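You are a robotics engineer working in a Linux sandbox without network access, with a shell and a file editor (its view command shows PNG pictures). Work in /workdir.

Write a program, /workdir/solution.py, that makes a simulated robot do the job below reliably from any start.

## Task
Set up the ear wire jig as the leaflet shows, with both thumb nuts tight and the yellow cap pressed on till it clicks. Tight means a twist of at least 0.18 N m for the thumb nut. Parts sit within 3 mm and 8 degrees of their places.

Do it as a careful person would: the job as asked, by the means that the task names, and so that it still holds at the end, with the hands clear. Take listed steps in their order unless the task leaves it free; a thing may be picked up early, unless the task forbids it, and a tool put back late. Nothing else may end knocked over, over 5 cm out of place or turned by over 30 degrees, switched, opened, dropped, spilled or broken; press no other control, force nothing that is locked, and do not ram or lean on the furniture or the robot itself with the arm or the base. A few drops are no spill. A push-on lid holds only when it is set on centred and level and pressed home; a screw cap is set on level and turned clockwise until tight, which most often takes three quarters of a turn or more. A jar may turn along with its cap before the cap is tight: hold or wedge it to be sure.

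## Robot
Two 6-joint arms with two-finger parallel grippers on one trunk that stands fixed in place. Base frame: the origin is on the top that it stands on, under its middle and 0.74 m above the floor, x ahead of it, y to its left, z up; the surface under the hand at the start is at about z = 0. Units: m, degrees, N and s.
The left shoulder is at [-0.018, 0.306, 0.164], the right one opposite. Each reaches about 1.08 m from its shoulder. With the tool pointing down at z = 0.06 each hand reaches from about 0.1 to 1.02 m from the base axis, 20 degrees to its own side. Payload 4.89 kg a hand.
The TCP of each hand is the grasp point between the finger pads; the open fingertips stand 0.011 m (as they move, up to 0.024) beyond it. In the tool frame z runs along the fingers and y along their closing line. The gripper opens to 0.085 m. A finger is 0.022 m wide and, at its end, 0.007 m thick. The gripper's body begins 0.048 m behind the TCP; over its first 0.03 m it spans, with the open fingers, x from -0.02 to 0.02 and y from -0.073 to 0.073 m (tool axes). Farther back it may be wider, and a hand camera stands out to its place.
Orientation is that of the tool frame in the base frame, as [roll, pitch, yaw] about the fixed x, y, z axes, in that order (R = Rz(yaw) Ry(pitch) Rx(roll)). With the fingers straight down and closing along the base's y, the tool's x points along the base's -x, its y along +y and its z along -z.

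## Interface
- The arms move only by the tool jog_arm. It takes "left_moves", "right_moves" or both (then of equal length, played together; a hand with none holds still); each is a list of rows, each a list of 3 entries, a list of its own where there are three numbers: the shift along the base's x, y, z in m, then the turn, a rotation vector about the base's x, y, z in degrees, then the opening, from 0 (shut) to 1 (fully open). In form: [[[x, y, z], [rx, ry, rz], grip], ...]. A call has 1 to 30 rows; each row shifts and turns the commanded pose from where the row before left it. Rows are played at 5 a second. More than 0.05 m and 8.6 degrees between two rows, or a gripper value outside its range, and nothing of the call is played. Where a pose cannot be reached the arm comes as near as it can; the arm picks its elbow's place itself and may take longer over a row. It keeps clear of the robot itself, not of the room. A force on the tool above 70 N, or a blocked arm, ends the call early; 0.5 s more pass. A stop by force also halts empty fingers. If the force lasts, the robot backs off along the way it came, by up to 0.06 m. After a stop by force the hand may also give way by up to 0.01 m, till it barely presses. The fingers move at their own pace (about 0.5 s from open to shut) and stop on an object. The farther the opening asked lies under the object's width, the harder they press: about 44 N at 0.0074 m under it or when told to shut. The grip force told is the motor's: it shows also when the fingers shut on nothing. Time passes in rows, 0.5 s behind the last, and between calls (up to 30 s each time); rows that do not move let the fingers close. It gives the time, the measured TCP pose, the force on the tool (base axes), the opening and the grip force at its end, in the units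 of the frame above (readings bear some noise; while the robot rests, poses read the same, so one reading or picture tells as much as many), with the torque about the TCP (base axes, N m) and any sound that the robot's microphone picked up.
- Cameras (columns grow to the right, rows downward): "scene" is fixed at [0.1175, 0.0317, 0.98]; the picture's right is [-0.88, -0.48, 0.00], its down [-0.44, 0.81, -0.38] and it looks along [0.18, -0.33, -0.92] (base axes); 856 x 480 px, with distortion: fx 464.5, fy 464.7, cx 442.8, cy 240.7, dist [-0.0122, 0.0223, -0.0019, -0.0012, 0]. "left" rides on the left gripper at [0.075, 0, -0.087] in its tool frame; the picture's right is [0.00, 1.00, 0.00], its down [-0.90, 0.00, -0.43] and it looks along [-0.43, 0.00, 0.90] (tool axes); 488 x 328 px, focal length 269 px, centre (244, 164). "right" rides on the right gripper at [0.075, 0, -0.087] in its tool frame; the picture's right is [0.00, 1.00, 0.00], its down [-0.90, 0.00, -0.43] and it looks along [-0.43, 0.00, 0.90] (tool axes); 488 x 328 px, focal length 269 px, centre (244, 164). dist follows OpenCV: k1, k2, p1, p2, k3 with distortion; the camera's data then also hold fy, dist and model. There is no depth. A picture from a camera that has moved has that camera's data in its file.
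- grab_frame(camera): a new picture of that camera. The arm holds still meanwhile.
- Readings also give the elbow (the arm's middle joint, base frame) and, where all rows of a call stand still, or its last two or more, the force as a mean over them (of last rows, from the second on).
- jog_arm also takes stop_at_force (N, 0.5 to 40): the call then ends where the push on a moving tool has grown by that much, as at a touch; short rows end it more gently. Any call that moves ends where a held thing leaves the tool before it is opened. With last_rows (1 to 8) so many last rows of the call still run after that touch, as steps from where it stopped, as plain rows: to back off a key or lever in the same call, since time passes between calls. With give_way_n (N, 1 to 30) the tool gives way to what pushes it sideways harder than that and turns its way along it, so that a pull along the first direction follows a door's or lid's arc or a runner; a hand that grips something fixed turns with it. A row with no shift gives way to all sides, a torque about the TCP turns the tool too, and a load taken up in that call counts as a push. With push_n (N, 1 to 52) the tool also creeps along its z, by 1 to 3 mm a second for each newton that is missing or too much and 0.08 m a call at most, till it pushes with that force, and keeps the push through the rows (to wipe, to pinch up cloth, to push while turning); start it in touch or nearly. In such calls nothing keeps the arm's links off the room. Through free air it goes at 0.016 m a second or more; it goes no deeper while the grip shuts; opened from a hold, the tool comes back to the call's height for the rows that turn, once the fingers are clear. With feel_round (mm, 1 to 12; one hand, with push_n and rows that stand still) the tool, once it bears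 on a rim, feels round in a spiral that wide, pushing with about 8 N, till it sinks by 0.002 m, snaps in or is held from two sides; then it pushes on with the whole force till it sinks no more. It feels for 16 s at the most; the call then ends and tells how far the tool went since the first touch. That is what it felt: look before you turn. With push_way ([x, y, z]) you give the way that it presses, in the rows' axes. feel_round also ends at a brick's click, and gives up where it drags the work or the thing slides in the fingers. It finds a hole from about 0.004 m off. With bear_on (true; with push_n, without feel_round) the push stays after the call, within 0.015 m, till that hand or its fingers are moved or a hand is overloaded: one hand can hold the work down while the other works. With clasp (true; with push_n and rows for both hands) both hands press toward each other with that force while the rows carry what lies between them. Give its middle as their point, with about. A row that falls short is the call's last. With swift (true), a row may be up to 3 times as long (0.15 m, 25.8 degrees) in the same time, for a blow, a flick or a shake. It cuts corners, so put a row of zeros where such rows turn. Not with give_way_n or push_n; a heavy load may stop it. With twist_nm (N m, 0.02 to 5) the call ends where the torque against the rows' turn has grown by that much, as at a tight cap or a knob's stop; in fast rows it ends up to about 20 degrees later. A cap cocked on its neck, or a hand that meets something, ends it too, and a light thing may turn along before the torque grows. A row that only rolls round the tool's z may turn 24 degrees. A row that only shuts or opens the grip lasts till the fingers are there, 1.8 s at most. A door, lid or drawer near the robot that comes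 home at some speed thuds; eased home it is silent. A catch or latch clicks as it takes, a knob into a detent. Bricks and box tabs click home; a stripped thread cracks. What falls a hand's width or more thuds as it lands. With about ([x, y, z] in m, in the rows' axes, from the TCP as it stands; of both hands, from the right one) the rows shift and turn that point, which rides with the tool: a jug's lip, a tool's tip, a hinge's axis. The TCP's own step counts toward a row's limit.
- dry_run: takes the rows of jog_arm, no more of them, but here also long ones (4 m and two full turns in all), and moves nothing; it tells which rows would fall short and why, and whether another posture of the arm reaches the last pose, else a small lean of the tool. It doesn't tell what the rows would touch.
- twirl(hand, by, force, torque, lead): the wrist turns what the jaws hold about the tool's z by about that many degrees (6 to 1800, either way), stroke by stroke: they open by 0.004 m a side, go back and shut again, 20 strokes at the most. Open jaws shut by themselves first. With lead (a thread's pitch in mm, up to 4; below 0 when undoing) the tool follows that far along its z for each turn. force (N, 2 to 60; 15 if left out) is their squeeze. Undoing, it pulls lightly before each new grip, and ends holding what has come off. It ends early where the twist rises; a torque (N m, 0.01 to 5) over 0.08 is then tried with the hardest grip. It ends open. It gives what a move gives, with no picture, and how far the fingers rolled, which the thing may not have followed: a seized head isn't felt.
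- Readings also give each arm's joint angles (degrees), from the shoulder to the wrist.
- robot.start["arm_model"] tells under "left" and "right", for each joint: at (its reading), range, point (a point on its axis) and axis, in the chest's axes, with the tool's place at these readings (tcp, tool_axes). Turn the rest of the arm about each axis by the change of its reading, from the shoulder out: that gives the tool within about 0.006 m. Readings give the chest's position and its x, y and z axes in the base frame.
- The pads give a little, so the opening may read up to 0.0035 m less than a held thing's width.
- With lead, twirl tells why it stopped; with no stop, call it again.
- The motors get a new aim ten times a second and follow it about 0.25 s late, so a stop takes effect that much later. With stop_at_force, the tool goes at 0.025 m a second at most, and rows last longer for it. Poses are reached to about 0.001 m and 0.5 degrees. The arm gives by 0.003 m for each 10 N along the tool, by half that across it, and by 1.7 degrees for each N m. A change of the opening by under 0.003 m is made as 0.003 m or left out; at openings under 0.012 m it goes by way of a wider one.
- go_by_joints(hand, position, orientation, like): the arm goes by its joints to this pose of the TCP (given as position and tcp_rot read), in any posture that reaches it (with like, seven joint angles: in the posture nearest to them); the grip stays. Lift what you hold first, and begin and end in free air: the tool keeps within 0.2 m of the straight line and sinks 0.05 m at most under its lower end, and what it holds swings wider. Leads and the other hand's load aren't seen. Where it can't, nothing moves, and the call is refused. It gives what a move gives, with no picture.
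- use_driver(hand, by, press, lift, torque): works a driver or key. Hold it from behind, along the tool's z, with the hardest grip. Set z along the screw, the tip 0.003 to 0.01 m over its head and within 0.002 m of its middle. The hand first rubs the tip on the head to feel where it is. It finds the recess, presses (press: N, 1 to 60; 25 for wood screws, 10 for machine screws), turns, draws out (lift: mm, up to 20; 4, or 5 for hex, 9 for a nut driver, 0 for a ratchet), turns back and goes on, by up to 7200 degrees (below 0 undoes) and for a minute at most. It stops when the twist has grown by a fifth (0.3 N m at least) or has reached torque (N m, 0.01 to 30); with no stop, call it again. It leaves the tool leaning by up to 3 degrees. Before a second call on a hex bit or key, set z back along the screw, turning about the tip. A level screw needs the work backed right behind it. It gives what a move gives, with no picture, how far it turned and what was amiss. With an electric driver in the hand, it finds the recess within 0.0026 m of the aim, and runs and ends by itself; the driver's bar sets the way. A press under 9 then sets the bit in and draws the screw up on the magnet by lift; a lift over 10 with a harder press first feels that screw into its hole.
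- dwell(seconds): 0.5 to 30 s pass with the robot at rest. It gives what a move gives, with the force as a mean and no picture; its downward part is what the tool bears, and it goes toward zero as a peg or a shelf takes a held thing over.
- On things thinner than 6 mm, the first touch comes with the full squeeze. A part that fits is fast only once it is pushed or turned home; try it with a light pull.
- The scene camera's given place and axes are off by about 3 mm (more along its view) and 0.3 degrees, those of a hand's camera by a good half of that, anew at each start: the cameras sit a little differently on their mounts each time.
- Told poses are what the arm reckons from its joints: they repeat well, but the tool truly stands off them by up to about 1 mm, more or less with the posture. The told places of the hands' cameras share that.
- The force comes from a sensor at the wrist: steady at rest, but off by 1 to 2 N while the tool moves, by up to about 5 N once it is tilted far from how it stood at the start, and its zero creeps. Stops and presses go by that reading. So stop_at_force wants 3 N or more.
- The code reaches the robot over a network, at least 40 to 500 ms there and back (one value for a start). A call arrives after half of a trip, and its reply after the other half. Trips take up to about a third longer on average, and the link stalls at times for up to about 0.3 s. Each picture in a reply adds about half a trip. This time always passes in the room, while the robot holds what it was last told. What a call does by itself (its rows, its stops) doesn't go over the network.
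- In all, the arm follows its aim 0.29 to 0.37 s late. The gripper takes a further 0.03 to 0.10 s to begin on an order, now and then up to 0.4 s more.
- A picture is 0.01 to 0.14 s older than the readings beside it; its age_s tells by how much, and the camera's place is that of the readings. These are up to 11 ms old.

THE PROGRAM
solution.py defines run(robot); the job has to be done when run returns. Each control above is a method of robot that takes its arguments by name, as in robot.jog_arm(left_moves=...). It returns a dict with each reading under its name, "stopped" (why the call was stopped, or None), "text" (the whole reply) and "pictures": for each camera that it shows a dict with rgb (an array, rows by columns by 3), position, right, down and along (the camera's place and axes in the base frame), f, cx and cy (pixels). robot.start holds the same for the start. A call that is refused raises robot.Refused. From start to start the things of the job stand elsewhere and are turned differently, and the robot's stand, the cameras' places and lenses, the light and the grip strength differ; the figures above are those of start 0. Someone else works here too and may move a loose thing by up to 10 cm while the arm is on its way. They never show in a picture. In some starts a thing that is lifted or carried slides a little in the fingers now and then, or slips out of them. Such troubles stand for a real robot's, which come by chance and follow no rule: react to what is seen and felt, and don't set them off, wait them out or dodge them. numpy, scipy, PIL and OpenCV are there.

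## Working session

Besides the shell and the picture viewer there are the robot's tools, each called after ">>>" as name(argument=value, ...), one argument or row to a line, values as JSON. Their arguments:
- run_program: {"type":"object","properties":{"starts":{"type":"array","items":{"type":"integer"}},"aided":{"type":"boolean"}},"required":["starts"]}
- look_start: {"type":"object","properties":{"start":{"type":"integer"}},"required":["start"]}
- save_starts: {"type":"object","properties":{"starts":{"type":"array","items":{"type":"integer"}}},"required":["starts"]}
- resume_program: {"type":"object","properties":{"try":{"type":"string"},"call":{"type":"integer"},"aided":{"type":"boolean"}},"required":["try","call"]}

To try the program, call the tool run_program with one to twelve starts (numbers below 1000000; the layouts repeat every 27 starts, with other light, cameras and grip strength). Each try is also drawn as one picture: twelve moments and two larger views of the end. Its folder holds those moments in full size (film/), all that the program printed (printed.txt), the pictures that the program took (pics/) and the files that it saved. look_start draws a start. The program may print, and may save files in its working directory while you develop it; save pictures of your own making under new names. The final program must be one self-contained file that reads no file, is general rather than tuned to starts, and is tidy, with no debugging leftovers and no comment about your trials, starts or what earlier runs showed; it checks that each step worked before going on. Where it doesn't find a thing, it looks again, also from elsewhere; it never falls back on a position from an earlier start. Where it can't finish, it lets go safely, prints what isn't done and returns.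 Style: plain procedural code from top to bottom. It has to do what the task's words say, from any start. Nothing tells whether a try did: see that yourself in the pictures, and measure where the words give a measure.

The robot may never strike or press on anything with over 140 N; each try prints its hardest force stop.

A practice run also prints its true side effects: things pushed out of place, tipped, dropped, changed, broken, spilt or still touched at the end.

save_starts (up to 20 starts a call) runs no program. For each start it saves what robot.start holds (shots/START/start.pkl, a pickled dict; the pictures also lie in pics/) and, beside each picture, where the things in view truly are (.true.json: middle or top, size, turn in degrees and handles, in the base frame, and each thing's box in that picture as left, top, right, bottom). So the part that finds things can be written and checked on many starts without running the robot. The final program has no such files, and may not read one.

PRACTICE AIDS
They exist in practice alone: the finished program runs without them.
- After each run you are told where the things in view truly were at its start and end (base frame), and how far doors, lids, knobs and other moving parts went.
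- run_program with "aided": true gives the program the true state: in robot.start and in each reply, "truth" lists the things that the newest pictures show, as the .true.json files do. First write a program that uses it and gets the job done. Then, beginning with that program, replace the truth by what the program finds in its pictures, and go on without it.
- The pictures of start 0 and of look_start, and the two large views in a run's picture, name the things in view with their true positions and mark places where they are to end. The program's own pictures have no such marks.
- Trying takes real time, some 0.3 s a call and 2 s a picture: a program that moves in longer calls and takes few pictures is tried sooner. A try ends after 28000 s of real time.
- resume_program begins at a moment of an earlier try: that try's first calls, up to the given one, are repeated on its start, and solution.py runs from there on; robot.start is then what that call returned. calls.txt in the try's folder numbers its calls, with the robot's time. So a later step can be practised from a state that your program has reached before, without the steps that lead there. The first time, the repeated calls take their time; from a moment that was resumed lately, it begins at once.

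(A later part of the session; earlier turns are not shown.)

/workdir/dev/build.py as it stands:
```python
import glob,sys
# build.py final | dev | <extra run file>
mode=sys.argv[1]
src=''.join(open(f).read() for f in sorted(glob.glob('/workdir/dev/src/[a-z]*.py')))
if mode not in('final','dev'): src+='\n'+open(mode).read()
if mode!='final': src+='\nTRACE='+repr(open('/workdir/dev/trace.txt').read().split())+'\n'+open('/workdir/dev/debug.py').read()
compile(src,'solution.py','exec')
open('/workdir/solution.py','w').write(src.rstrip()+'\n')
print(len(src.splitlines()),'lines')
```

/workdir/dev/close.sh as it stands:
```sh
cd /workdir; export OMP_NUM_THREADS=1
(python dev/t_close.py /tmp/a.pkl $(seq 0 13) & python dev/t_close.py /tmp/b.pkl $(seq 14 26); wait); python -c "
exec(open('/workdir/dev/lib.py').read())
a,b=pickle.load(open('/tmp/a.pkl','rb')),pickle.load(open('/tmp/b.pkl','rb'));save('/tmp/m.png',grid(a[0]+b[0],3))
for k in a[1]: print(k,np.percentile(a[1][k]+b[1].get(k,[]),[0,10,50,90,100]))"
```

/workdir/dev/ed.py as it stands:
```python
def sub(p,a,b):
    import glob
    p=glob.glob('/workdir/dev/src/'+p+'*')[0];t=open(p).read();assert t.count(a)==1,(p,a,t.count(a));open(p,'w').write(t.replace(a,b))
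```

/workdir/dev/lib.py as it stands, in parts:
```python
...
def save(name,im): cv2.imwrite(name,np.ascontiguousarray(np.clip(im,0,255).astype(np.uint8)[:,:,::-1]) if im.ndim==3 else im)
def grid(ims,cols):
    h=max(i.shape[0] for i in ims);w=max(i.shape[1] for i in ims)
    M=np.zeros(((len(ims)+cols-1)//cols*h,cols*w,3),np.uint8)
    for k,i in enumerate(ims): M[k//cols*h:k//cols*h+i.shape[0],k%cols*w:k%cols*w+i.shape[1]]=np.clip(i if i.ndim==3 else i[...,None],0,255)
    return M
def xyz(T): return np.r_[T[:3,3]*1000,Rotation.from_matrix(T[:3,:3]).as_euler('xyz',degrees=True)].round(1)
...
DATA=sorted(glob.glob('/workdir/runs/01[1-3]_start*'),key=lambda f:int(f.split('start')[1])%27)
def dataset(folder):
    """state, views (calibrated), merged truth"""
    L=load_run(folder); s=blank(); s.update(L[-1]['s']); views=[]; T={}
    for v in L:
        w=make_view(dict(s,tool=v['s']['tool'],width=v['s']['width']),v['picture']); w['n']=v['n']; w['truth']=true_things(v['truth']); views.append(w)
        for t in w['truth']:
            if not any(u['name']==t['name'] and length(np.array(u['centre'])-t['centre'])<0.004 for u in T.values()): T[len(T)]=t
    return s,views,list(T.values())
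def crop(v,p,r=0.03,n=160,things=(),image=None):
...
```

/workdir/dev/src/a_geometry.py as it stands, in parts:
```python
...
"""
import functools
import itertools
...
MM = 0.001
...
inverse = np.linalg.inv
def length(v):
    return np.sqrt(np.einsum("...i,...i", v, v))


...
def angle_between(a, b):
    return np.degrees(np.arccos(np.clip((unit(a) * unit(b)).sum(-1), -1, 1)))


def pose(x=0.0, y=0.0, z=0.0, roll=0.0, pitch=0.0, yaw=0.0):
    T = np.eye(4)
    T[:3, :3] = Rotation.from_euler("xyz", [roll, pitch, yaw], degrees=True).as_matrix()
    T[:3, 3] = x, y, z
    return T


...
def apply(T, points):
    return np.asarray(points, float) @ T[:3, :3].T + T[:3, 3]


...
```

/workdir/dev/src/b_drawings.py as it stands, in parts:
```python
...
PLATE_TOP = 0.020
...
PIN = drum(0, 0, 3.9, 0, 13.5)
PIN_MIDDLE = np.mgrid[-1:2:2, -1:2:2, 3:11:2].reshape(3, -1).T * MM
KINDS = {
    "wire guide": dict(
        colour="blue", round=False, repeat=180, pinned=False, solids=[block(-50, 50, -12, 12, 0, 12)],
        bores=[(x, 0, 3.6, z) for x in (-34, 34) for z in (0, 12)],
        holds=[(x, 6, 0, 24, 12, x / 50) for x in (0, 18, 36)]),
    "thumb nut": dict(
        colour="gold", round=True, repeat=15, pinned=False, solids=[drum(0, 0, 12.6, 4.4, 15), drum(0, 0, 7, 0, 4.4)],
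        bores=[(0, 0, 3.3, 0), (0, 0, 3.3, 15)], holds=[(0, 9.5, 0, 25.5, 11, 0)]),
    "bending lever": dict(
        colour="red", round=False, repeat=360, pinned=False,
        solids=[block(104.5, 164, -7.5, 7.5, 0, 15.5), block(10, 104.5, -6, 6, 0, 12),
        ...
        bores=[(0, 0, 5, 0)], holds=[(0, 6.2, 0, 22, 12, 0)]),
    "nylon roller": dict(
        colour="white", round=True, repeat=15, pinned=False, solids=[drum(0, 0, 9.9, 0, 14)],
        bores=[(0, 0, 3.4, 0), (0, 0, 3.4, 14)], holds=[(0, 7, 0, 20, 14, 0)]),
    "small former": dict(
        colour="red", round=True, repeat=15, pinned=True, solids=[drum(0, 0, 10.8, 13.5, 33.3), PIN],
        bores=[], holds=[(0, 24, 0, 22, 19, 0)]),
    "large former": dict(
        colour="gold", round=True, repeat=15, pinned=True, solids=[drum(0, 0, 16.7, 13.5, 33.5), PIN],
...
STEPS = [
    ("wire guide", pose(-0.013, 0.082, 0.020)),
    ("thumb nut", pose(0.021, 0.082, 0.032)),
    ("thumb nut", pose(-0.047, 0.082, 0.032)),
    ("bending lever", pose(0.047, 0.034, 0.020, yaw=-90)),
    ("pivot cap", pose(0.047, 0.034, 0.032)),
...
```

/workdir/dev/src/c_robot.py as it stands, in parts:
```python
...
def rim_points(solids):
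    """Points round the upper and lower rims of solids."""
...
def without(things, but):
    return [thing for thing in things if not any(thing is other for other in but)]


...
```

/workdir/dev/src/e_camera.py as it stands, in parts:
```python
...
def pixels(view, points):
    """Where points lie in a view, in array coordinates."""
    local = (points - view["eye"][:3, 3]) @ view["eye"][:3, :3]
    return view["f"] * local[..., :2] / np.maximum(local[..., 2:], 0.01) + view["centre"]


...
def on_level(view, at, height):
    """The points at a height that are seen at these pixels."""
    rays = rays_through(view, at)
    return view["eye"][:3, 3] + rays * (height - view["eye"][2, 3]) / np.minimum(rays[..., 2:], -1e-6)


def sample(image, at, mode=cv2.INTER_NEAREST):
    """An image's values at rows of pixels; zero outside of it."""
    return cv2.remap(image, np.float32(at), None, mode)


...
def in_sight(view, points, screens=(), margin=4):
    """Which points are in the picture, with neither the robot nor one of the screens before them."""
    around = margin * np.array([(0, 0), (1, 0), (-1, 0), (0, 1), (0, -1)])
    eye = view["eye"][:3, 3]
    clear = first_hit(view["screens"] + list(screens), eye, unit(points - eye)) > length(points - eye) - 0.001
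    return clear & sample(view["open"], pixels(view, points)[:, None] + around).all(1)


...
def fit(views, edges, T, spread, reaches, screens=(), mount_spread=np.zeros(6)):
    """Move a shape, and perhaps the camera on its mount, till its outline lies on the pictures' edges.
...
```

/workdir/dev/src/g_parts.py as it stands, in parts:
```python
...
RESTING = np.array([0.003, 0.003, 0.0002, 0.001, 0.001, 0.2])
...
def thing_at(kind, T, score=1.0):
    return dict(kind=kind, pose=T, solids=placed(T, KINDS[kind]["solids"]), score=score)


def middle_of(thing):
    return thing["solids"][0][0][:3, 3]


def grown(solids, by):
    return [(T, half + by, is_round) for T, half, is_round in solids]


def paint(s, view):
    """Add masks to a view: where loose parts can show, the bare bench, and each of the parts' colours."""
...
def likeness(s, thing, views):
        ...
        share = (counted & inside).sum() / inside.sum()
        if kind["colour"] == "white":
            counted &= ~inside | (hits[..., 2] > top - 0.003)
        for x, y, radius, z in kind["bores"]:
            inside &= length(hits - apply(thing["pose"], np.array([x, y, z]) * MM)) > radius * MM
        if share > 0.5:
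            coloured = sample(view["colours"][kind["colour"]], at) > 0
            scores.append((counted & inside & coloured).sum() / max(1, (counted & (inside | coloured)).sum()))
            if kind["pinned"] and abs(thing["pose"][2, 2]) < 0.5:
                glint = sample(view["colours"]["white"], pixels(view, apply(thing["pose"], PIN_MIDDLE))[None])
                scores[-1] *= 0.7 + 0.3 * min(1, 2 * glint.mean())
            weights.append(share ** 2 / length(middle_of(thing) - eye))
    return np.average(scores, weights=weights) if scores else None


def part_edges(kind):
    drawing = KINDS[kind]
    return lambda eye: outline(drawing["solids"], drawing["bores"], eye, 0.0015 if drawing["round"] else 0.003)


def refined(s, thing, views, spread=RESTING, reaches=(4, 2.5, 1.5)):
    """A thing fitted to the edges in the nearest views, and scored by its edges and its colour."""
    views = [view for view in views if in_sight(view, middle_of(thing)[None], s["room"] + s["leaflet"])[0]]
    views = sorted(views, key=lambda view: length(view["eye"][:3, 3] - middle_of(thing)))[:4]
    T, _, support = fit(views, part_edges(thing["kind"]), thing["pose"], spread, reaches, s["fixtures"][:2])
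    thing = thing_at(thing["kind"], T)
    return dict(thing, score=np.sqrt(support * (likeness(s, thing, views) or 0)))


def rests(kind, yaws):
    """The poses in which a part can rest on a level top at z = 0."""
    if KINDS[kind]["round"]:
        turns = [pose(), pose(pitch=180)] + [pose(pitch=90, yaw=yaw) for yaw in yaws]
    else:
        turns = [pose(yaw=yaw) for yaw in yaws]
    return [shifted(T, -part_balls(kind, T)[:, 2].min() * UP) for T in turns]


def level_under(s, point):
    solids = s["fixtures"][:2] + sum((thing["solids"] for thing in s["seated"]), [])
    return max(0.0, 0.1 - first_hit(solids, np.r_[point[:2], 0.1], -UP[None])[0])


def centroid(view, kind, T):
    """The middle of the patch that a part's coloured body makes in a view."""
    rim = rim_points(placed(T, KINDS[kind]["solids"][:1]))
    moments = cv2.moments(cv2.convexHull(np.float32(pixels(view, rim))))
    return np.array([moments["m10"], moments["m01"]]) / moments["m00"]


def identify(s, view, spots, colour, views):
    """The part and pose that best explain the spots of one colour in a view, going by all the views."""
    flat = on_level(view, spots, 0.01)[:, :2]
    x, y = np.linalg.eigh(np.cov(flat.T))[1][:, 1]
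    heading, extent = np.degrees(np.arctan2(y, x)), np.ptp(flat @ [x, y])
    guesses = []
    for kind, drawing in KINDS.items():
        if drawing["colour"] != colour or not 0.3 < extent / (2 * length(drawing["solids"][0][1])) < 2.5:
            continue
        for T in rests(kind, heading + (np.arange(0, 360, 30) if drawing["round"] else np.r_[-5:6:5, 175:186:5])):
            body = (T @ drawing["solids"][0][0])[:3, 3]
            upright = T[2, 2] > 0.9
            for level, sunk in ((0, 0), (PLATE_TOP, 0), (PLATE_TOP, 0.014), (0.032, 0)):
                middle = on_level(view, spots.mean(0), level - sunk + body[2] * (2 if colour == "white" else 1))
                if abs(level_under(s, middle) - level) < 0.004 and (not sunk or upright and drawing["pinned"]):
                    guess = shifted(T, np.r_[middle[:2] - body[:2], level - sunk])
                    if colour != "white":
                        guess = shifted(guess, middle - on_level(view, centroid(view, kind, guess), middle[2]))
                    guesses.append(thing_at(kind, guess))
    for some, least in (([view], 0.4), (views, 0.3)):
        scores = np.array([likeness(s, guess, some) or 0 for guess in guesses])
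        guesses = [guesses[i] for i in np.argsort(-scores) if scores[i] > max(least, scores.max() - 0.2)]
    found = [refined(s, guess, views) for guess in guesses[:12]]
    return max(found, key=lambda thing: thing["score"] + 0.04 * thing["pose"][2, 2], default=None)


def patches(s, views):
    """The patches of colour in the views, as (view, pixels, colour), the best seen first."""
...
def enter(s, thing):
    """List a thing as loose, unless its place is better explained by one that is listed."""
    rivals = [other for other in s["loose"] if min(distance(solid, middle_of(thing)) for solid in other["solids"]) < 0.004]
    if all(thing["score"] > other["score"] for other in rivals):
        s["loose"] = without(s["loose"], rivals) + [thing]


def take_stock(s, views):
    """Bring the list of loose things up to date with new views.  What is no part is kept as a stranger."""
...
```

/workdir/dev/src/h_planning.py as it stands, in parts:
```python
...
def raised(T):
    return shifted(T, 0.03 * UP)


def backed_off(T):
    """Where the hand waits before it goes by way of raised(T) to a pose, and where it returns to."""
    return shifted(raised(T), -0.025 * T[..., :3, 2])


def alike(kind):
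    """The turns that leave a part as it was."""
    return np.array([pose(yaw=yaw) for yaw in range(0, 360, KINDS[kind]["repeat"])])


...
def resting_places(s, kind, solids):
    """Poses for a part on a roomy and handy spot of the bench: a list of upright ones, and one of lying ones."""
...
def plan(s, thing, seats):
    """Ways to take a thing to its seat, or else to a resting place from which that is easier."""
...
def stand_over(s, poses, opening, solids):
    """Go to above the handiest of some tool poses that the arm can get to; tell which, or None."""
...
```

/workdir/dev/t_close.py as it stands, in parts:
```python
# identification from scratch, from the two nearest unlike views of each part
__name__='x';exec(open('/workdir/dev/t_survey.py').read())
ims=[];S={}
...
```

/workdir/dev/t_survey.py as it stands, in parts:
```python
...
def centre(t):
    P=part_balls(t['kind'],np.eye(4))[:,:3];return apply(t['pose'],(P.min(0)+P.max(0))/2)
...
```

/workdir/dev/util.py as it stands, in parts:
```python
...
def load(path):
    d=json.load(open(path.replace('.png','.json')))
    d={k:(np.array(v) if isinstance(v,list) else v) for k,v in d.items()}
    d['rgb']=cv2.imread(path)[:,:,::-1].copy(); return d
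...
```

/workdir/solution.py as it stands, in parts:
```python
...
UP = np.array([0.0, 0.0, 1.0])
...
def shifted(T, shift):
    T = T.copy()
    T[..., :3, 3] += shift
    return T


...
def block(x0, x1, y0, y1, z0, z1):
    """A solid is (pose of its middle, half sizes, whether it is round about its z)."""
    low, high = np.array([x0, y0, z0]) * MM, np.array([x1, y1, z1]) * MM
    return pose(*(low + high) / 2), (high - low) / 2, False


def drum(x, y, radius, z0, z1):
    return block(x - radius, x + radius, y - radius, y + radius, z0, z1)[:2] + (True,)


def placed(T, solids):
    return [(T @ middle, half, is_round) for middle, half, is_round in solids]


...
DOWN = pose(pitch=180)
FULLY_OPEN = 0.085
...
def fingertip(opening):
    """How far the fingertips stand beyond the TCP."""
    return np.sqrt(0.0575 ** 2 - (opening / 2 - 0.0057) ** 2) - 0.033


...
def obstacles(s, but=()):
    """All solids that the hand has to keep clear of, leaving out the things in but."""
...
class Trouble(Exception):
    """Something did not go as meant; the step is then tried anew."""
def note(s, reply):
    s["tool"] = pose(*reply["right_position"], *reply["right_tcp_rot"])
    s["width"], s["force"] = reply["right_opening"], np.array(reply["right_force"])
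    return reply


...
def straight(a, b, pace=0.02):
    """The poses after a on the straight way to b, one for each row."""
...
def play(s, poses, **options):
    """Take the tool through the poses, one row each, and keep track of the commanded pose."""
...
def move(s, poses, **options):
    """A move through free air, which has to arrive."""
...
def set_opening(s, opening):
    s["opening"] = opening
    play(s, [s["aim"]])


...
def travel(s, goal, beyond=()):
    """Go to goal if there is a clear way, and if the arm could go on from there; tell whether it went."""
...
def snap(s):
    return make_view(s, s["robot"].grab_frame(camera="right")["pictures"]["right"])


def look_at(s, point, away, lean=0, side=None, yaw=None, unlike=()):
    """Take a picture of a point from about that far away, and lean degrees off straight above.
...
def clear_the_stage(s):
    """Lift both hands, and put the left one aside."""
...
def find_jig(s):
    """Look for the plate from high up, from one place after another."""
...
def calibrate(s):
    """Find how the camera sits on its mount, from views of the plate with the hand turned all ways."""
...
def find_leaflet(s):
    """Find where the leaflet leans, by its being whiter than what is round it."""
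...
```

View /tmp/m.png

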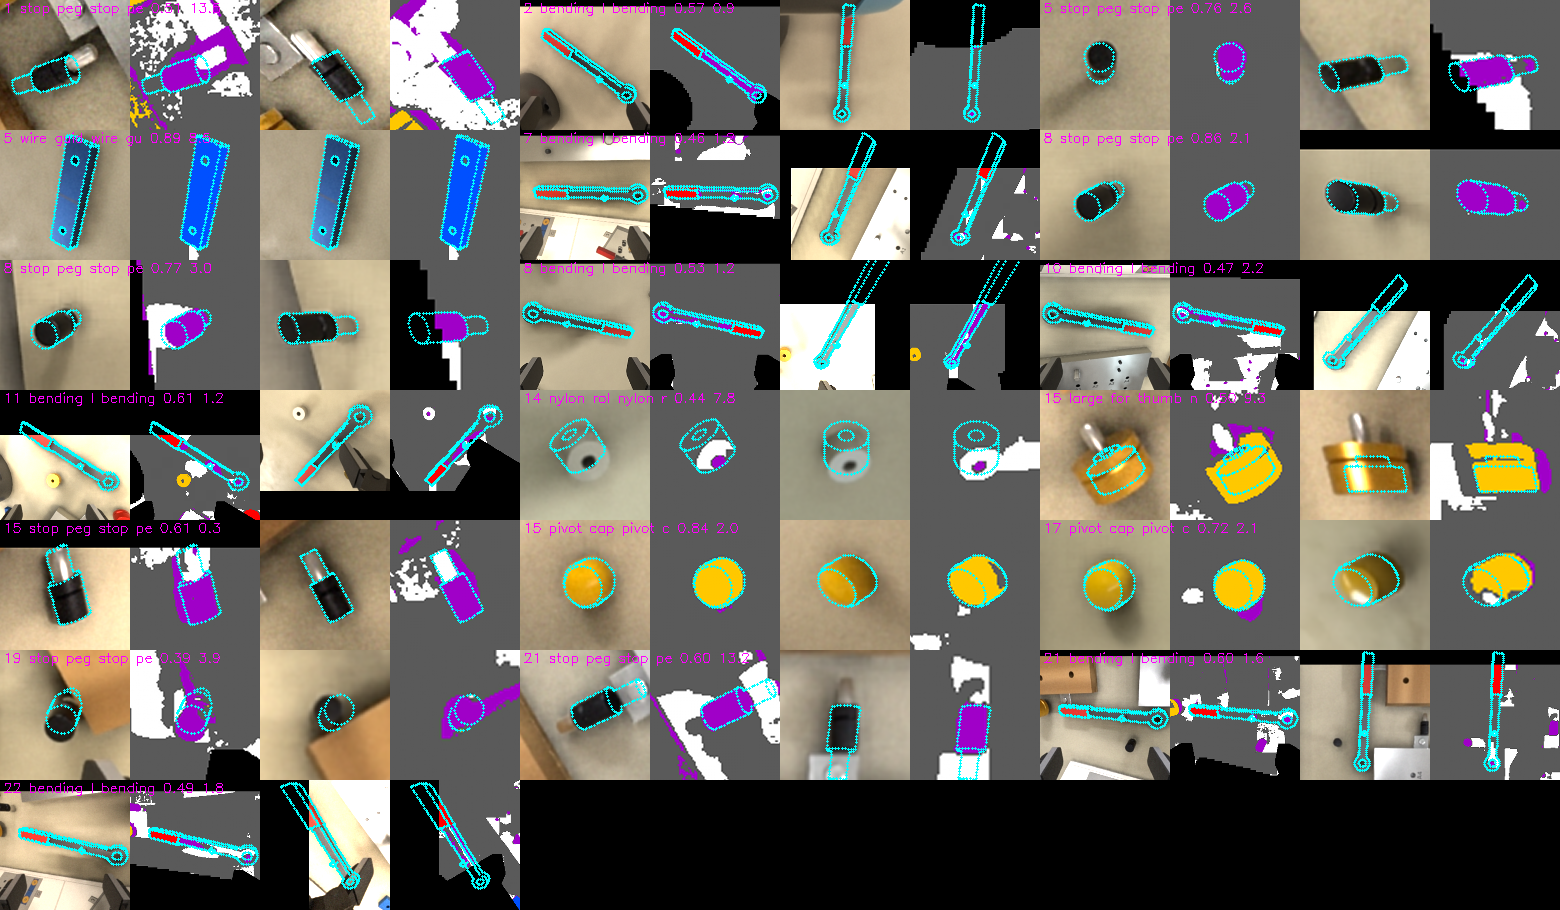

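```bash
cd /workdir && export OMP_NUM_THREADS=1 && cat > /tmp/t.py <<'E'
__name__='x';exec(open('/workdir/dev/t_survey.py').read())
import warnings;warnings.simplefilter('ignore')
def two(k,name,sel=lambda t:True):
    s,V,T=dataset(DATA[k]);[paint(s,v) for v in V[2:]]
    t=[t for t in T if t['name']==name and sel(t)][0];p=np.array(t['centre'])
    W=sorted([v for v in V[2:] if in_sight(v,p[None],s['room']+s['leaflet'],margin=25)[0]],key=lambda v:length(v['eye'][:3,3]-p))
    return s,p,W[:1]+[v for v in W if angle_between(v['eye'][:3,3]-p,W[0]['eye'][:3,3]-p)>20][:1]
_l=likeness
for k,name in((15,'large former'),(14,'nylon roller')):
    s,p,W=two(k,name)
    for v,spots,c in patches(s,W):
        if c==KINDS[name]['colour'] and length(on_level(v,spots.mean(0),0.012)-p)<.03:
            R=[]
            def likeness(s,t,vs):
                r=_l(s,t,vs);R.append((t['kind'],len(vs),round(float(r or 0),2),round(float(length(centre(t)-p))*1000,1)));return r
            u=identify(s,v,spots,c,W);print(k,len(spots),sorted([r for r in R if r[0]==name],key=lambda r:r[3])[:6])
likeness=_l
ims=[]
for k in (7,10,22,8):
    s,p,W=two(k,'bending lever');take_stock(s,W)
    u=max([identify(s,v,sp,c,W) or dict(score=0,kind='') for v,sp,c in patches(s,W) if c=='red'],key=lambda u:u['kind']=='bending lever')
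    print(k,u['score'],likeness(s,u,W),[fit([v],part_edges(u['kind']),u['pose'],RESTING,(2.5,1.5))[2] for v in W])
    im=crop(W[0],p,0.1,760,[u]);im0=crop(W[0],p,0.1,760);ims+=[im[260:500],im0[260:500]]
save('/tmp/m.png',grid(ims[:6],2))
E
python /tmp/t.py
```

```text
15 1386 [('large former', 2, 0.71, 2.5), ('large former', 1, 0.56, 3.0), ('large former', 2, 0.5, 3.0), ('large former', 1, 0.69, 3.1), ('large former', 2, 0.57, 3.1), ('large former', 1, 0.47, 6.5)]
15 954 [('large former', 1, 0.46, 2.5), ('large former', 1, 0.32, 2.9), ('large former', 1, 0.54, 6.0), ('large former', 1, 0.31, 6.2), ('large former', 1, 0.5, 6.4), ('large former', 1, 0.32, 9.3)]
14 238 [('nylon roller', 1, 0.28, 5.3), ('nylon roller', 1, 0.28, 5.3), ('nylon roller', 2, 0.5, 7.7), ('nylon roller', 2, 0.44, 7.7), ('nylon roller', 2, 0.44, 7.7), ('nylon roller', 2, 0.49, 7.8)]
14 595 [('nylon roller', 1, 0.39, 12.4), ('nylon roller', 1, 0.41, 12.4), ('nylon roller', 1, 0.43, 12.4), ('nylon roller', 1, 0.45, 12.4), ('nylon roller', 1, 0.46, 12.4), ('nylon roller', 1, 0.43, 12.4)]
7 0.457973517222365 0.8567335243553008 [np.float64(0.2946058091286307), np.float64(0.26229508196721313)]
10 0.4722599715153668 0.8567164179104477 [np.float64(0.26859504132231404), np.float64(0.21739130434782608)]
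22 0.48724088002035626 0.8291925465838509 [np.float64(0.3651452282157676), np.float64(0.5126050420168067)]
8 0.5335428289418283 0.8868501529051989 [np.float64(0.36363636363636365), np.float64(0.6346153846153846)]
```

View /tmp/m.png

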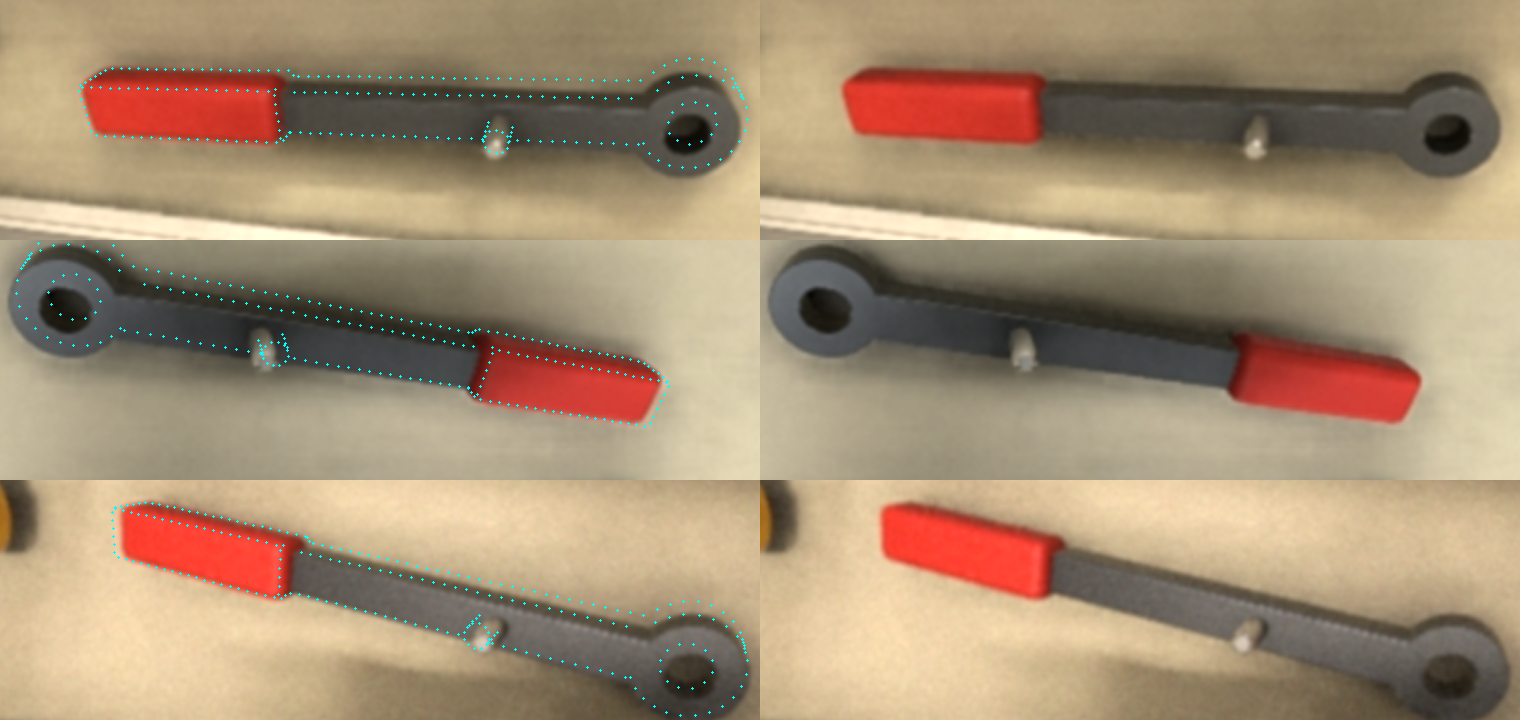

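```bash
cd /workdir && export OMP_NUM_THREADS=1 && python - <<'E'
exec(open('/workdir/dev/ed.py').read())
sub('g_','reaches=(4, 2.5, 1.5)):','reaches=(5, 3.5, 2.5, 1.5)):')
sub('g_','''def rests(kind, yaws):''','''def polished(s, thing, views):
    """The best of several fits that begin a little beside a thing's pose."""
    for _ in range(3):
        about = pose(*middle_of(thing))
        turn = np.degrees(0.003 / length(rim_points(thing["solids"]) - middle_of(thing)).max())
        starts = [about @ pose(**{way: sign * size}) @ inverse(about) @ thing["pose"]
                  for way, size in (("x", 0.003), ("y", 0.003), ("yaw", turn)) for sign in (-1, 1)]
        best = max((refined(s, thing_at(thing["kind"], T), views) for T in starts), key=score_of)
        if best["score"] < thing["score"] + 0.03:
            break
        thing = best
    return thing


def rests(kind, yaws):''')
sub('g_','''def grown(solids, by):''','''def score_of(thing):
    """How sure a thing is, with a leaning toward upright poses."""
    return thing["score"] + 0.04 * thing["pose"][2, 2]


def grown(solids, by):''')
sub('g_','''    found = [refined(s, guess, views) for guess in guesses[:12]]
    return max(found, key=lambda thing: thing["score"] + 0.04 * thing["pose"][2, 2], default=None)
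''','''    found = sorted((refined(s, guess, views) for guess in guesses[:12]), key=score_of)
    if found and 0.35 < found[-1]["score"] < 0.8:
        found = [polished(s, thing, views) for thing in found[-1 if len(views) > 4 else -4:]]
    return max(found, key=score_of, default=None)
''')
sub('g_','''            if kind["pinned"] and abs(thing["pose"][2, 2]) < 0.5:
                glint = sample(view["colours"]["white"], pixels(view, apply(thing["pose"], PIN_MIDDLE))[None])
                scores[-1] *= 0.7 + 0.3 * min(1, 2 * glint.mean())
''','')
sub('b_','''PIN_MIDDLE = np.mgrid[-1:2:2, -1:2:2, 3:11:2].reshape(3, -1).T * MM
''','')
E
time bash dev/close.sh
```

```text
large former [0.73  0.768 0.83  0.89  0.89 ]
small former [0.64  0.755 0.845 0.893 0.93 ]
stop peg [0.65 0.77 0.86 0.9  0.93]
wire guide [0.71 0.74 0.86 0.93 0.96]
bending lever [0.64  0.69  0.73  0.814 0.86 ]
nylon roller [0.48  0.802 0.88  0.93  0.94 ]
thumb nut [0.63 0.75 0.84 0.88 0.9 ]
pivot cap [0.71  0.746 0.82  0.86  0.9  ]
ladybird eye [0.    0.    0.47  0.563 0.65 ]
ladybird spot [0.44  0.457 0.51  0.553 0.58 ]
real	2m40.965s
user	5m18.045s
sys	0m0.379s
```

View /tmp/m.png

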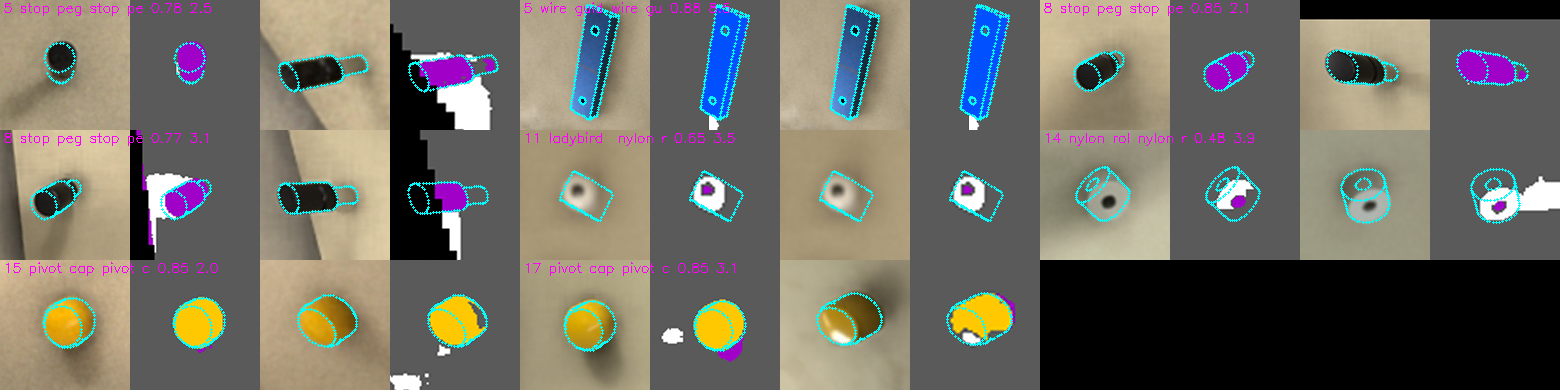

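```bash
cd /workdir && export OMP_NUM_THREADS=1 && cat > /tmp/t.py <<'E'
__name__='x';exec(open('/workdir/dev/t_survey.py').read())
R=[]
for k in range(27):
    s,V,T=dataset(DATA[k]);[paint(s,v) for v in V[2:]];D=pickle.load(open(f'/tmp/det{k}.pkl','rb'));r=[]
    for t in T:
        if t['name'] not in KINDS or not KINDS[t['name']]['round'] or t['tilt']>3: continue
        p=np.array(t['centre']);u=min(D['loose'],key=lambda u:length(centre(u)-p))
        if length(centre(u)-p)>0.01 or u['kind']!=t['name']:continue
        w=refined(s,u,V[2:],RESTING+[0,0,.005,0,0,0],(5,4,3,2,1.5,1.5))
        r.append(np.r_[k,p[:2],(centre(u)-p)[:2]*1000,(centre(w)-p)[:2]*1000,(w['pose'][2,3]-u['pose'][2,3])*1000,w['score']-u['score']])
    r=np.array(r);R+=list(r);print(k,'fixed z: mean',r[:,3:5].mean(0).round(1),'max',length(r[:,3:5]).max().round(1),'free: max',length(r[:,5:7]).max().round(1),'dz',r[:,7].round(1),'mount',xyz(s['mount']))
E
python /tmp/t.py
```

```text
0 fixed z: mean [-0.2 -0.2] max 0.7 free: max 0.8 dz [-0.7 -0.1 -0.1 -0.1 -0.   0.1 -0.2 -0.1 -0.6] mount [-1.4  0.7  0.6 -0.1 -0.1 -0. ]
1 fixed z: mean [0.2 0.1] max 0.7 free: max 0.7 dz [-0.2 -0.  -0.2 -0.1 -0.1 -0.1 -0.3] mount [-2.3  1.3 -0.1  0.3 -0.  -0. ]
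2 fixed z: mean [-0.  -0.3] max 0.6 free: max 0.8 dz [-0.4 -0.3 -0.1 -0.4  0.  -0.1 -0.1 -1. ] mount [ 0.9  2.6  1.1 -0.  -0.1  0.1]
3 fixed z: mean [ 0.3 -0.2] max 0.7 free: max 0.9 dz [-0.3 -0.5 -0.1  0.  -0.4 -0.  -0.3 -0.5 -0.7] mount [-1.5  1.2  1.5  0.  -0.2 -0.1]
4 fixed z: mean [ 0.  -0.3] max 0.8 free: max 0.7 dz [-0.1 -0.2 -0.2 -0.1 -0.1 -0.4  0.1] mount [-0.1 -1.1  4.   0.   0.  -0. ]
5 fixed z: mean [ 0.6 -0. ] max 2.4 free: max 2.4 dz [-0.2 -0.1  0.5  0.2 -0.3 -0.5  0.1 -0.1 -0.5] mount [-0.2  1.4  0.8  0.   0.1 -0.1]
6 fixed z: mean [-0.8  0.3] max 1.3 free: max 1.3 dz [-0.3 -0.4 -0.5 -0.3  0.2 -0.1 -0.1 -0.8 -0.6] mount [-1.6  0.1  3.5 -0.3  0.1  0. ]
7 fixed z: mean [0.6 0.2] max 1.3 free: max 1.3 dz [-0.3 -0.3 -0.2 -0.1 -0.5 -0.2 -0.2 -0.2 -0.7] mount [-0.9  1.1  1.3 -0.2  0.   0.1]
8 fixed z: mean [ 0.5 -0.7] max 2.1 free: max 2.3 dz [ 0.5 -0.5 -0.   1.6  0.7 -0.3 -4.1 -0.8 -2.1] mount [ 0.3 -1.2 -1.3 -0.2 -0.2 -0.1]
9 fixed z: mean [-0.  -0.2] max 0.8 free: max 0.9 dz [-0.3 -0.3 -0.2 -0.  -0.6 -0.1 -0.4 -0.2 -0.9] mount [-0.9 -1.6 -0.7 -0.1 -0.1 -0. ]
10 fixed z: mean [ 0.2 -0.5] max 1.0 free: max 1.0 dz [-0.2 -0.1 -0.6  0.3  0.   0.  -0.2 -0.1 -0.6] mount [-2.1  0.3  1.7 -0.   0.2 -0.1]
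11 fixed z: mean [0.9 0.3] max 1.6 free: max 1.5 dz [ 0.1 -0.1 -0.4  0.3 -0.2 -0.1 -0.3  0.1 -0.5] mount [-3.1 -0.2  1.4  0.1 -0.1 -0.1]
12 fixed z: mean [-0.3  0.4] max 1.1 free: max 0.9 dz [-0.3 -0.6  0.  -0.2 -0.   0.3 -0.3 -0.3 -0.1] mount [ 0.1  2.8  0.2 -0.   0.1  0.1]
13 fixed z: mean [ 0.1 -0.4] max 1.0 free: max 1.1 dz [-0.3 -0.2 -0.2 -0.  -0.2 -0.2 -0.1 -0.5] mount [-1.  -0.9 -3.6 -0.1  0.1 -0. ]
14 fixed z: mean [ 0.4 -0.2] max 0.8 free: max 0.9 dz [-0.1 -0.4 -0.2 -0.1  0.1 -0.  -0.2 -0.2 -0.9] mount [-0.4  0.6 -1.9  0.1 -0.2 -0. ]
15 fixed z: mean [0.  0.3] max 1.0 free: max 0.9 dz [-0.4 -0.1 -0.5 -0.2 -0.2 -0.1 -0.4] mount [-3.1 -0.2 -0.   0.2  0.2  0.1]
16 fixed z: mean [ 0.1 -0.7] max 1.1 free: max 1.0 dz [-0.1  0.6 -0.1 -0.1  0.  -0.1 -0.  -0.3] mount [-1.7 -1.  -2.6 -0.1 -0.  -0.1]
17 fixed z: mean [ 0.6 -0.6] max 1.8 free: max 1.9 dz [-0.5 -0.4 -0.1 -0.3 -0.2 -0.3 -0.4 -0.7 -0.2] mount [-1.7  0.7 -1.1  0.1  0.  -0.1]
18 fixed z: mean [0. 0.] max 0.7 free: max 1.0 dz [-0.2 -1.  -0.8 -1.1 -0.8 -0.3  0.1 -0.2 -1.1] mount [ 0.5 -0.6  0.2 -0.1 -0.1  0. ]
19 fixed z: mean [ 0.3 -0.1] max 0.9 free: max 1.0 dz [-0.3 -0.2  0.  -0.3 -0.1 -0.2 -1. ] mount [-2.1  0.6 -0.1 -0.3 -0.1  0. ]
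20 fixed z: mean [0.1 0.2] max 0.8 free: max 0.8 dz [-0.2 -0.4 -0.1 -0.1 -0.1 -0.1 -0.2 -0.5] mount [-1.4  1.   1.6 -0.   0.3  0.1]
21 fixed z: mean [ 0.4 -0. ] max 0.9 free: max 1.0 dz [-0.1  0.4  0.3 -0.5  0.1 -0.2 -0.1 -0.6] mount [-2.2  1.4  1.1 -0.2  0.1 -0. ]
22 fixed z: mean [-0.2  0. ] max 1.1 free: max 1.2 dz [-0.2 -0.4 -0.3 -0.1 -0.2  0.1 -0.4 -0.3 -0.5] mount [-0.7  0.2  1.6 -0.1 -0.2  0.1]
23 fixed z: mean [-0.1  0. ] max 0.8 free: max 0.9 dz [-0.1 -0.2  0.3 -0.  -0.1 -0.8 -0.1 -0.1 -0.8] mount [-2.2  2.   1.8 -0.1  0.  -0.1]
24 fixed z: mean [0.5 0. ] max 0.9 free: max 1.1 dz [-0.1 -0.1 -0.3  0.2 -0.4  0.1 -0.2 -0.2 -0.4] mount [-1.5  2.2  0.1  0.1 -0.1  0. ]
25 fixed z: mean [-0.3  0.1] max 0.9 free: max 0.9 dz [-0.1  0.1 -0.1  0.1 -0.  -0.4 -0.1 -0.3] mount [-3.3  0.1 -2.4 -0.1 -0.1  0.1]
26 fixed z: mean [ 0.9 -0.5] max 1.6 free: max 1.6 dz [ 0.  -0.2  0.1  0.1 -0.4 -0.2  0.3 -1.1] mount [-2.6  0.5 -1.5  0.   0.1 -0.1]
```

```bash
cd /workdir && export OMP_NUM_THREADS=1 && python - <<'E'
exec(open('/workdir/dev/ed.py').read())
sub('g_','''            for level, sunk in ((0, 0), (PLATE_TOP, 0), (PLATE_TOP, 0.014), (0.032, 0)):
                middle = on_level(view, spots.mean(0), level - sunk + body[2] * (2 if colour == "white" else 1))
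                if abs(level_under(s, middle) - level) < 0.004 and (not sunk or upright and drawing["pinned"]):
                    guess = shifted(T, np.r_[middle[:2] - body[:2], level - sunk])
                    if colour != "white":
                        guess = shifted(guess, middle - on_level(view, centroid(view, kind, guess), middle[2]))
                    guesses.append(thing_at(kind, guess))
''','''            for level, sunk in ((0, 0), (PLATE_TOP, 0), (PLATE_TOP, 0.014), (0.032, 0)):
                middle, top = (on_level(view, spots.mean(0), level - sunk + body[2] * n) for n in (1, 2))
                if abs(level_under(s, middle) - level) < 0.004 and (not sunk or upright and drawing["pinned"]):
                    guess = shifted(T, middle - body)
                    shifts = [middle - on_level(view, centroid(view, kind, guess), middle[2])]
                    # Of a white part, often the top alone stands out.
                    shifts += [(top - middle) * [1, 1, 0]] if colour == "white" else []
                    guesses += [thing_at(kind, shifted(guess, shift)) for shift in shifts]
''')
sub('b_','''pinned=False, solids=[block(-50''','''pinned=False, entry=23, proud=0,
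        solids=[block(-50''')
sub('b_','''pinned=False, solids=[drum(0, 0, 12.6''','''pinned=False, entry=11, proud=6,
        solids=[drum(0, 0, 12.6''')
sub('b_','''repeat=360, pinned=False,''','''repeat=360, pinned=False, entry=20, proud=0,''')
sub('b_','''pinned=False,
        solids=[drum(0, 0, 10.6''','''pinned=False, entry=8, proud=2,
        solids=[drum(0, 0, 10.6''')
sub('b_','''pinned=False, solids=[drum(0, 0, 9.9''','''pinned=False, entry=14, proud=0,
        solids=[drum(0, 0, 9.9''')
p='/workdir/dev/src/b_drawings.py';t=open(p).read()
t=t.replace('pinned=True, solids','pinned=True, entry=14, proud=0,\n        solids').replace('PIN],\n        bores','PIN], bores')
open(p,'w').write(t)
E
cat >> dev/src/g_parts.py <<'E'
def survey(s, views=()):
    """Look the whole bench over, each time from other places."""
    views, turn = list(views), next(s["turns"])
    lean, side, away, near = [(0, None, 0.3, -0.16), (28, 90, 0.3, -0.2), (15, 270, 0.36, -0.12)][turn % 3]
    ys = np.linspace(0.3, -0.3, 4) if turn == 0 else np.linspace(0.42, -0.3, 5)
    for x, y in [(0.1, y) for y in ys] + [(near, y) for y in ys[::-1]]:
        with contextlib.suppress(Trouble):
            views.append(look_at(s, apply(s["jig"], [x, y, 0.01]), away, lean, side))
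    take_stock(s, views)


def look_round(s, thing, lean=28):
    """Two close views of a thing, from different sides."""
    rim = rim_points(thing["solids"])
    point, away = (rim.min(0) + rim.max(0)) / 2, 0.18 + 0.4 * np.ptp(rim, axis=0).max()
    views = []
    for _ in range(2):
        views.append(look_at(s, point, away, lean, unlike=views))
        paint(s, views[-1])
    return views


def examine(s, thing):
    """Look closely at where a thing was seen, and list anew what lies there."""
    views = look_round(s, thing)
    s["loose"] = without(s["loose"], [thing])
    take_stock(s, views)
    again = refined(s, thing, views)
    if again["score"] > 0.5:
        enter(s, again)
    return views


def find(s, kind):
    """The surest loose part of a kind, freshly seen from close by."""
    for least in (0.66, 0.66, 0.62, 0.58, 0.55):
        for _ in range(3):
            thing = max((thing for thing in s["loose"] if thing["kind"] == kind), key=score_of, default=None)
            if thing is None or thing["score"] < least - 0.1:
                break
            views = examine(s, thing)
            for seen in s["loose"]:
                if seen["kind"] == kind and seen["score"] > least and length(middle_of(seen) - middle_of(thing)) < 0.03:
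                    return seen
        survey(s)
    raise Trouble(f"no {kind} was found")


E
cat > dev/src/i_handling.py <<'E'
# ---------------------------------------------------------------- taking and setting down


def feel_down(s, T, beyond, force):
    """Go straight to a pose and on below it till the tool meets something; tell how far above the pose that was."""
    stopped = play(s, straight(s["aim"], T, 0.004) + straight(T, shifted(T, -beyond * UP), 0.002),
                   stop_at_force=force)["stopped"]
    if stopped and "changed by as much" not in stopped:
        raise Trouble(stopped)
    return s["tool"][2, 3] - T[2, 3]


def withdraw(s):
    here = s["aim"]
    move(s, straight(here, raised(here), 0.008) + straight(raised(here), backed_off(here)))


def let_go(s):
    set_opening(s, max(s["width"], s["held"]["width"]) + RELEASE)
    s["held"] = None


def take(s, thing, ways):
    """Take a thing in the first of the ways that the arm can get to, and tell which that was."""
    for way in ways:
        s["opening"] = way["opening"]
        if travel(s, backed_off(way["tool"]), [way["tool"]]):
            break
    else:
        raise Trouble(f"the {thing['kind']} cannot be got at")
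    view = snap(s)
    paint(s, view)
    seen = refined(s, thing, [view], RESTING * [0.3, 0.3, 0, 0, 0, 0.1])
    if likeness(s, thing, [view]) is None:
        seen = thing
    if seen["score"] < 0.45 or length(middle_of(seen) - middle_of(thing)) > 0.004:
        raise Trouble(f"the {thing['kind']} is no longer where it was")
    in_hand = inverse(way["tool"]) @ thing["pose"]
    tool = seen["pose"] @ inverse(in_hand)
    move(s, straight(s["aim"], raised(tool)))
    if feel_down(s, tool, 0, 5) > 0.003:
        raise Trouble(f"the fingers met something on the way to the {thing['kind']}")
    set_opening(s, max(0, way["width"] - 0.01))
    if not -0.004 < s["width"] - way["width"] < 0.002:
        set_opening(s, max(way["opening"], s["width"] + RELEASE))
        raise Trouble(f"the fingers did not close on the {thing['kind']}")
    miss = (tool[:3, 3] - s["tool"][:3, 3]) @ tool[:3, :3]
    s["held"] = dict(kind=thing["kind"], pose=shifted(in_hand, miss * [1, 0, 1]), width=way["width"])
    s["loose"] = without(s["loose"], [thing])
    withdraw(s)
    return way


def check_hold(s, view):
    """Measure in a view how the held part sits in the fingers."""
    held = s["held"]
    view = dict(view, eye=inverse(view["tool"]) @ view["eye"], screens=[])
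    T, _, support = fit([view], part_edges(held["kind"]), held["pose"], [0.001, 0.0003, 0.0002, 0, 0.01, 0], (4, 3, 2, 1.5))
    s["held"] = dict(held, pose=T)
    return inverse(held["pose"]) @ T, (T - held["pose"])[:3, 3] / MM, support


def plate_offset(s, view):
    """How far off its known place the plate appears in a view: the arm's own error in that posture."""
    screens = s["fixtures"][2:] + sum((thing["solids"] for thing in s["seated"]), [])
    if s["held"]:
        screens += placed(view["tool"] @ s["held"]["pose"], KINDS[s["held"]["kind"]]["solids"])
    T, _, support = fit([view], plate_edges, s["jig"], [0.001, 0.001, 0.0002, 0, 0, 0], (4, 3, 2, 1.5), grown(screens, 0.001))
    return (T - s["jig"])[:3, 3] * (support > 0.3)


def put_down(s, places):
    """Set the held part down on the bench."""
    held = s["held"]
    tool = stand_over(s, places @ inverse(held["pose"]), held["width"] + RELEASE, without(obstacles(s), s["room"][:1]))
    if tool is None:
        raise Trouble(f"there is no way to put the {held['kind']} down")
    move(s, straight(s["aim"], raised(tool)))
    feel_down(s, tool, 0.02, 4)
    s["loose"].append(thing_at(held["kind"], tool @ held["pose"]))
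    let_go(s)
    withdraw(s)


def insert(s, seats):
    """Bring the held part into its seat, as far as it goes without being fastened."""
    kind, width = s["held"]["kind"], s["held"]["width"]
    entry, proud = KINDS[kind]["entry"] * MM, KINDS[kind]["proud"] * MM
    tool = stand_over(s, seats @ inverse(s["held"]["pose"]), width + RELEASE, obstacles(s))
    if tool is None:
        raise Trouble(f"the {kind} cannot be brought to its seat as it is held")
    seat = tool @ s["held"]["pose"]
    for _ in range(3):
        for height in (0.03, entry + 0.004, entry + 0.003):
            view = snap(s)
            check_hold(s, view)
            tool = shifted(seat, plate_offset(s, view)) @ inverse(s["held"]["pose"])
            if feel_down(s, shifted(tool, height * UP), 0, 6) > 0.002:
                break
        if feel_down(s, shifted(tool, proud * UP), 0.006, 7) < 0.002:
            return
        reply = play(s, [s["aim"]] * 2, push_n=10, feel_round=2.5, push_way=[0, 0, -1])
        s["aim"] = s["tool"]
        if s["tool"][2, 3] - tool[2, 3] < (entry + proud) / 2 or "it sank" in reply["text"]:
            return
        move(s, straight(s["aim"], raised(tool), 0.008))
    raise Trouble(f"the {kind} did not go into its seat")


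def upright_over(s, point, opening, solids):
    """Bring the fingertips down to a point with the hand upright; tell how far above it they were stopped."""
    s["opening"] = opening
    poses = np.array([pose(*point + fingertip(opening) * UP, yaw=yaw) @ DOWN for yaw in range(0, 360, 15)])
    tool = stand_over(s, poses, opening, solids)
    if tool is None:
        raise Trouble("the hand cannot stand upright there")
    return feel_down(s, tool, 0, 5)


def tighten(s, seat):
    """Run down the thumb nut that has just been set on its stud, till it is tight."""
    if upright_over(s, apply(seat, [0, 0, 0.011]), 0.034, obstacles(s)) > 0.002:
        raise Trouble("the thumb nut is not on its stud")
    for _ in range(5):
        reply = note(s, s["robot"].twirl(hand="right", by=900, force=30, torque=0.28, lead=1))
        s["aim"], s["opening"] = s["tool"], s["width"]
        if "rose to the torque" in reply["text"]:
            return withdraw(s)
    raise Trouble("the thumb nut did not get tight")


def press(s, thing, force):
    """Press on a thing's top with the shut fingers till it clicks or the force is reached; tell whether it clicked."""
    top = np.r_[thing["pose"][:2, 3], rim_points(thing["solids"])[:, 2].max()]
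    upright_over(s, top - 0.002 * UP, 0, obstacles(s, [thing]))
    touch, rest, clicked = s["aim"], s["force"][2], False
    for depth in np.arange(0.002, 0.04, 0.0015):
        reply = play(s, [shifted(touch, -depth * UP)])
        clicked = "click" in reply["text"]
        if clicked or reply["stopped"] or s["force"][2] - rest > force:
            break
    play(s, straight(s["aim"], touch, 0.004))
    withdraw(s)
    return clicked


def as_seated(s, kind, seat, views):
    """A part as it is found at its seat in some views."""
    views = [dict(view, eye=shifted(view["eye"], -plate_offset(s, view))) for view in views]
    spread = [0.0005, 0.0005, 0.003, 0.03, 0.03, 0.03]
    return max((refined(s, thing_at(kind, shifted(seat, up * UP)), views, spread) for up in np.arange(0, 0.016, 0.003)), key=score_of)


E
cat > dev/src/z_run.py <<'E'
# ---------------------------------------------------------------- the job


def recover(s):
    """After trouble: get the hand empty and clear of everything."""
    note(s, s["robot"].dwell(seconds=1))
    s["aim"] = s["tool"]
    if s["held"] and s["width"] < s["held"]["width"] - 0.005:
        s["held"] = None
    if s["tool"][2, 3] < 0.09:
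        withdraw(s)
    if s["held"]:
        put_down(s, np.vstack(resting_places(s, s["held"]["kind"], obstacles(s))))


def do_step(s, kind, seat):
    seats = seat @ alike(kind)
    for _ in range(8):
        try:
            thing = find(s, kind)
            way = take(s, thing, plan(s, thing, seats))
            if way["goals"] is not seats:
                put_down(s, way["goals"])
                continue
            insert(s, seats)
            let_go(s)
            withdraw(s)
            if kind == "thumb nut":
                tighten(s, seat)
            if kind == "pivot cap":
                press(s, thing_at(kind, seat), 55)
            thing = as_seated(s, kind, seat, look_round(s, thing_at(kind, seat), 40))
            s["seated"].append(thing_at(kind, seat))
            return
        except Trouble:
            recover(s)
    raise Trouble(f"the {kind} could not be fitted")


def run(robot):
    s = dict(robot=robot, room=[], leaflet=[], fixtures=[], loose=[], strangers=[], seated=[], held=None,
             opening=FULLY_OPEN, mount=np.eye(4), turns=itertools.count())
    note(s, robot.start)
    s["aim"] = s["tool"]
    try:
        clear_the_stage(s)
        find_jig(s)
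        find_leaflet(s)
        survey(s, calibrate(s))
        for kind, seat in STEPS:
            do_step(s, kind, s["jig"] @ seat)
    except Trouble as why:
        print("Not done:", why)
E
python - <<'E'
exec(open('/workdir/dev/ed.py').read())
sub('a_','import functools','import contextlib\nimport functools')
E
echo "find take check_hold plate_offset put_down insert tighten press as_seated recover survey feel_down do_step" > dev/trace.txt; python dev/build.py dev; python -m pyflakes solution.py 2>&1 | head
```

```text
1429 lines
python3.13: No module named pyflakes
```

```bash
cd /workdir && cat > dev/names.py <<'E'
# undefined globals, unused top-level names and long lines in solution.py
import dis,builtins,types,re
src=open('/workdir/solution.py').read();code=compile(src,'s','exec');defined=set(dir(builtins))|{i.argval for i in dis.get_instructions(code) if i.opname in('STORE_NAME','STORE_GLOBAL')}
def walk(c):
    for i in dis.get_instructions(c):
        if i.opname in('LOAD_GLOBAL',) and i.argval not in defined: print('undefined',i.argval,'in',c.co_name)
    for k in c.co_consts:
        if isinstance(k,types.CodeType): walk(k)
walk(code)
main=src.split('\nTRACE=')[0]
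print('unused',[n for n in defined-set(dir(builtins)) if len(re.findall(r'\b'+n+r'\b',main))==1],'long',[i+1 for i,l in enumerate(main.splitlines()) if len(l)>120])
E
python dev/names.py; wc -l dev/src/*
```

```text
unused ['least_squares', 'LEANING', 'xyz', 'run'] long [815, 853, 970, 994, 1071, 1219, 1229, 1312]
  108 dev/src/a_geometry.py
   73 dev/src/b_drawings.py
  162 dev/src/c_robot.py
  132 dev/src/d_motion.py
  204 dev/src/e_camera.py
  105 dev/src/f_jig.py
  260 dev/src/g_parts.py
  117 dev/src/h_planning.py
  153 dev/src/i_handling.py
   53 dev/src/z_run.py
 1367 total
```

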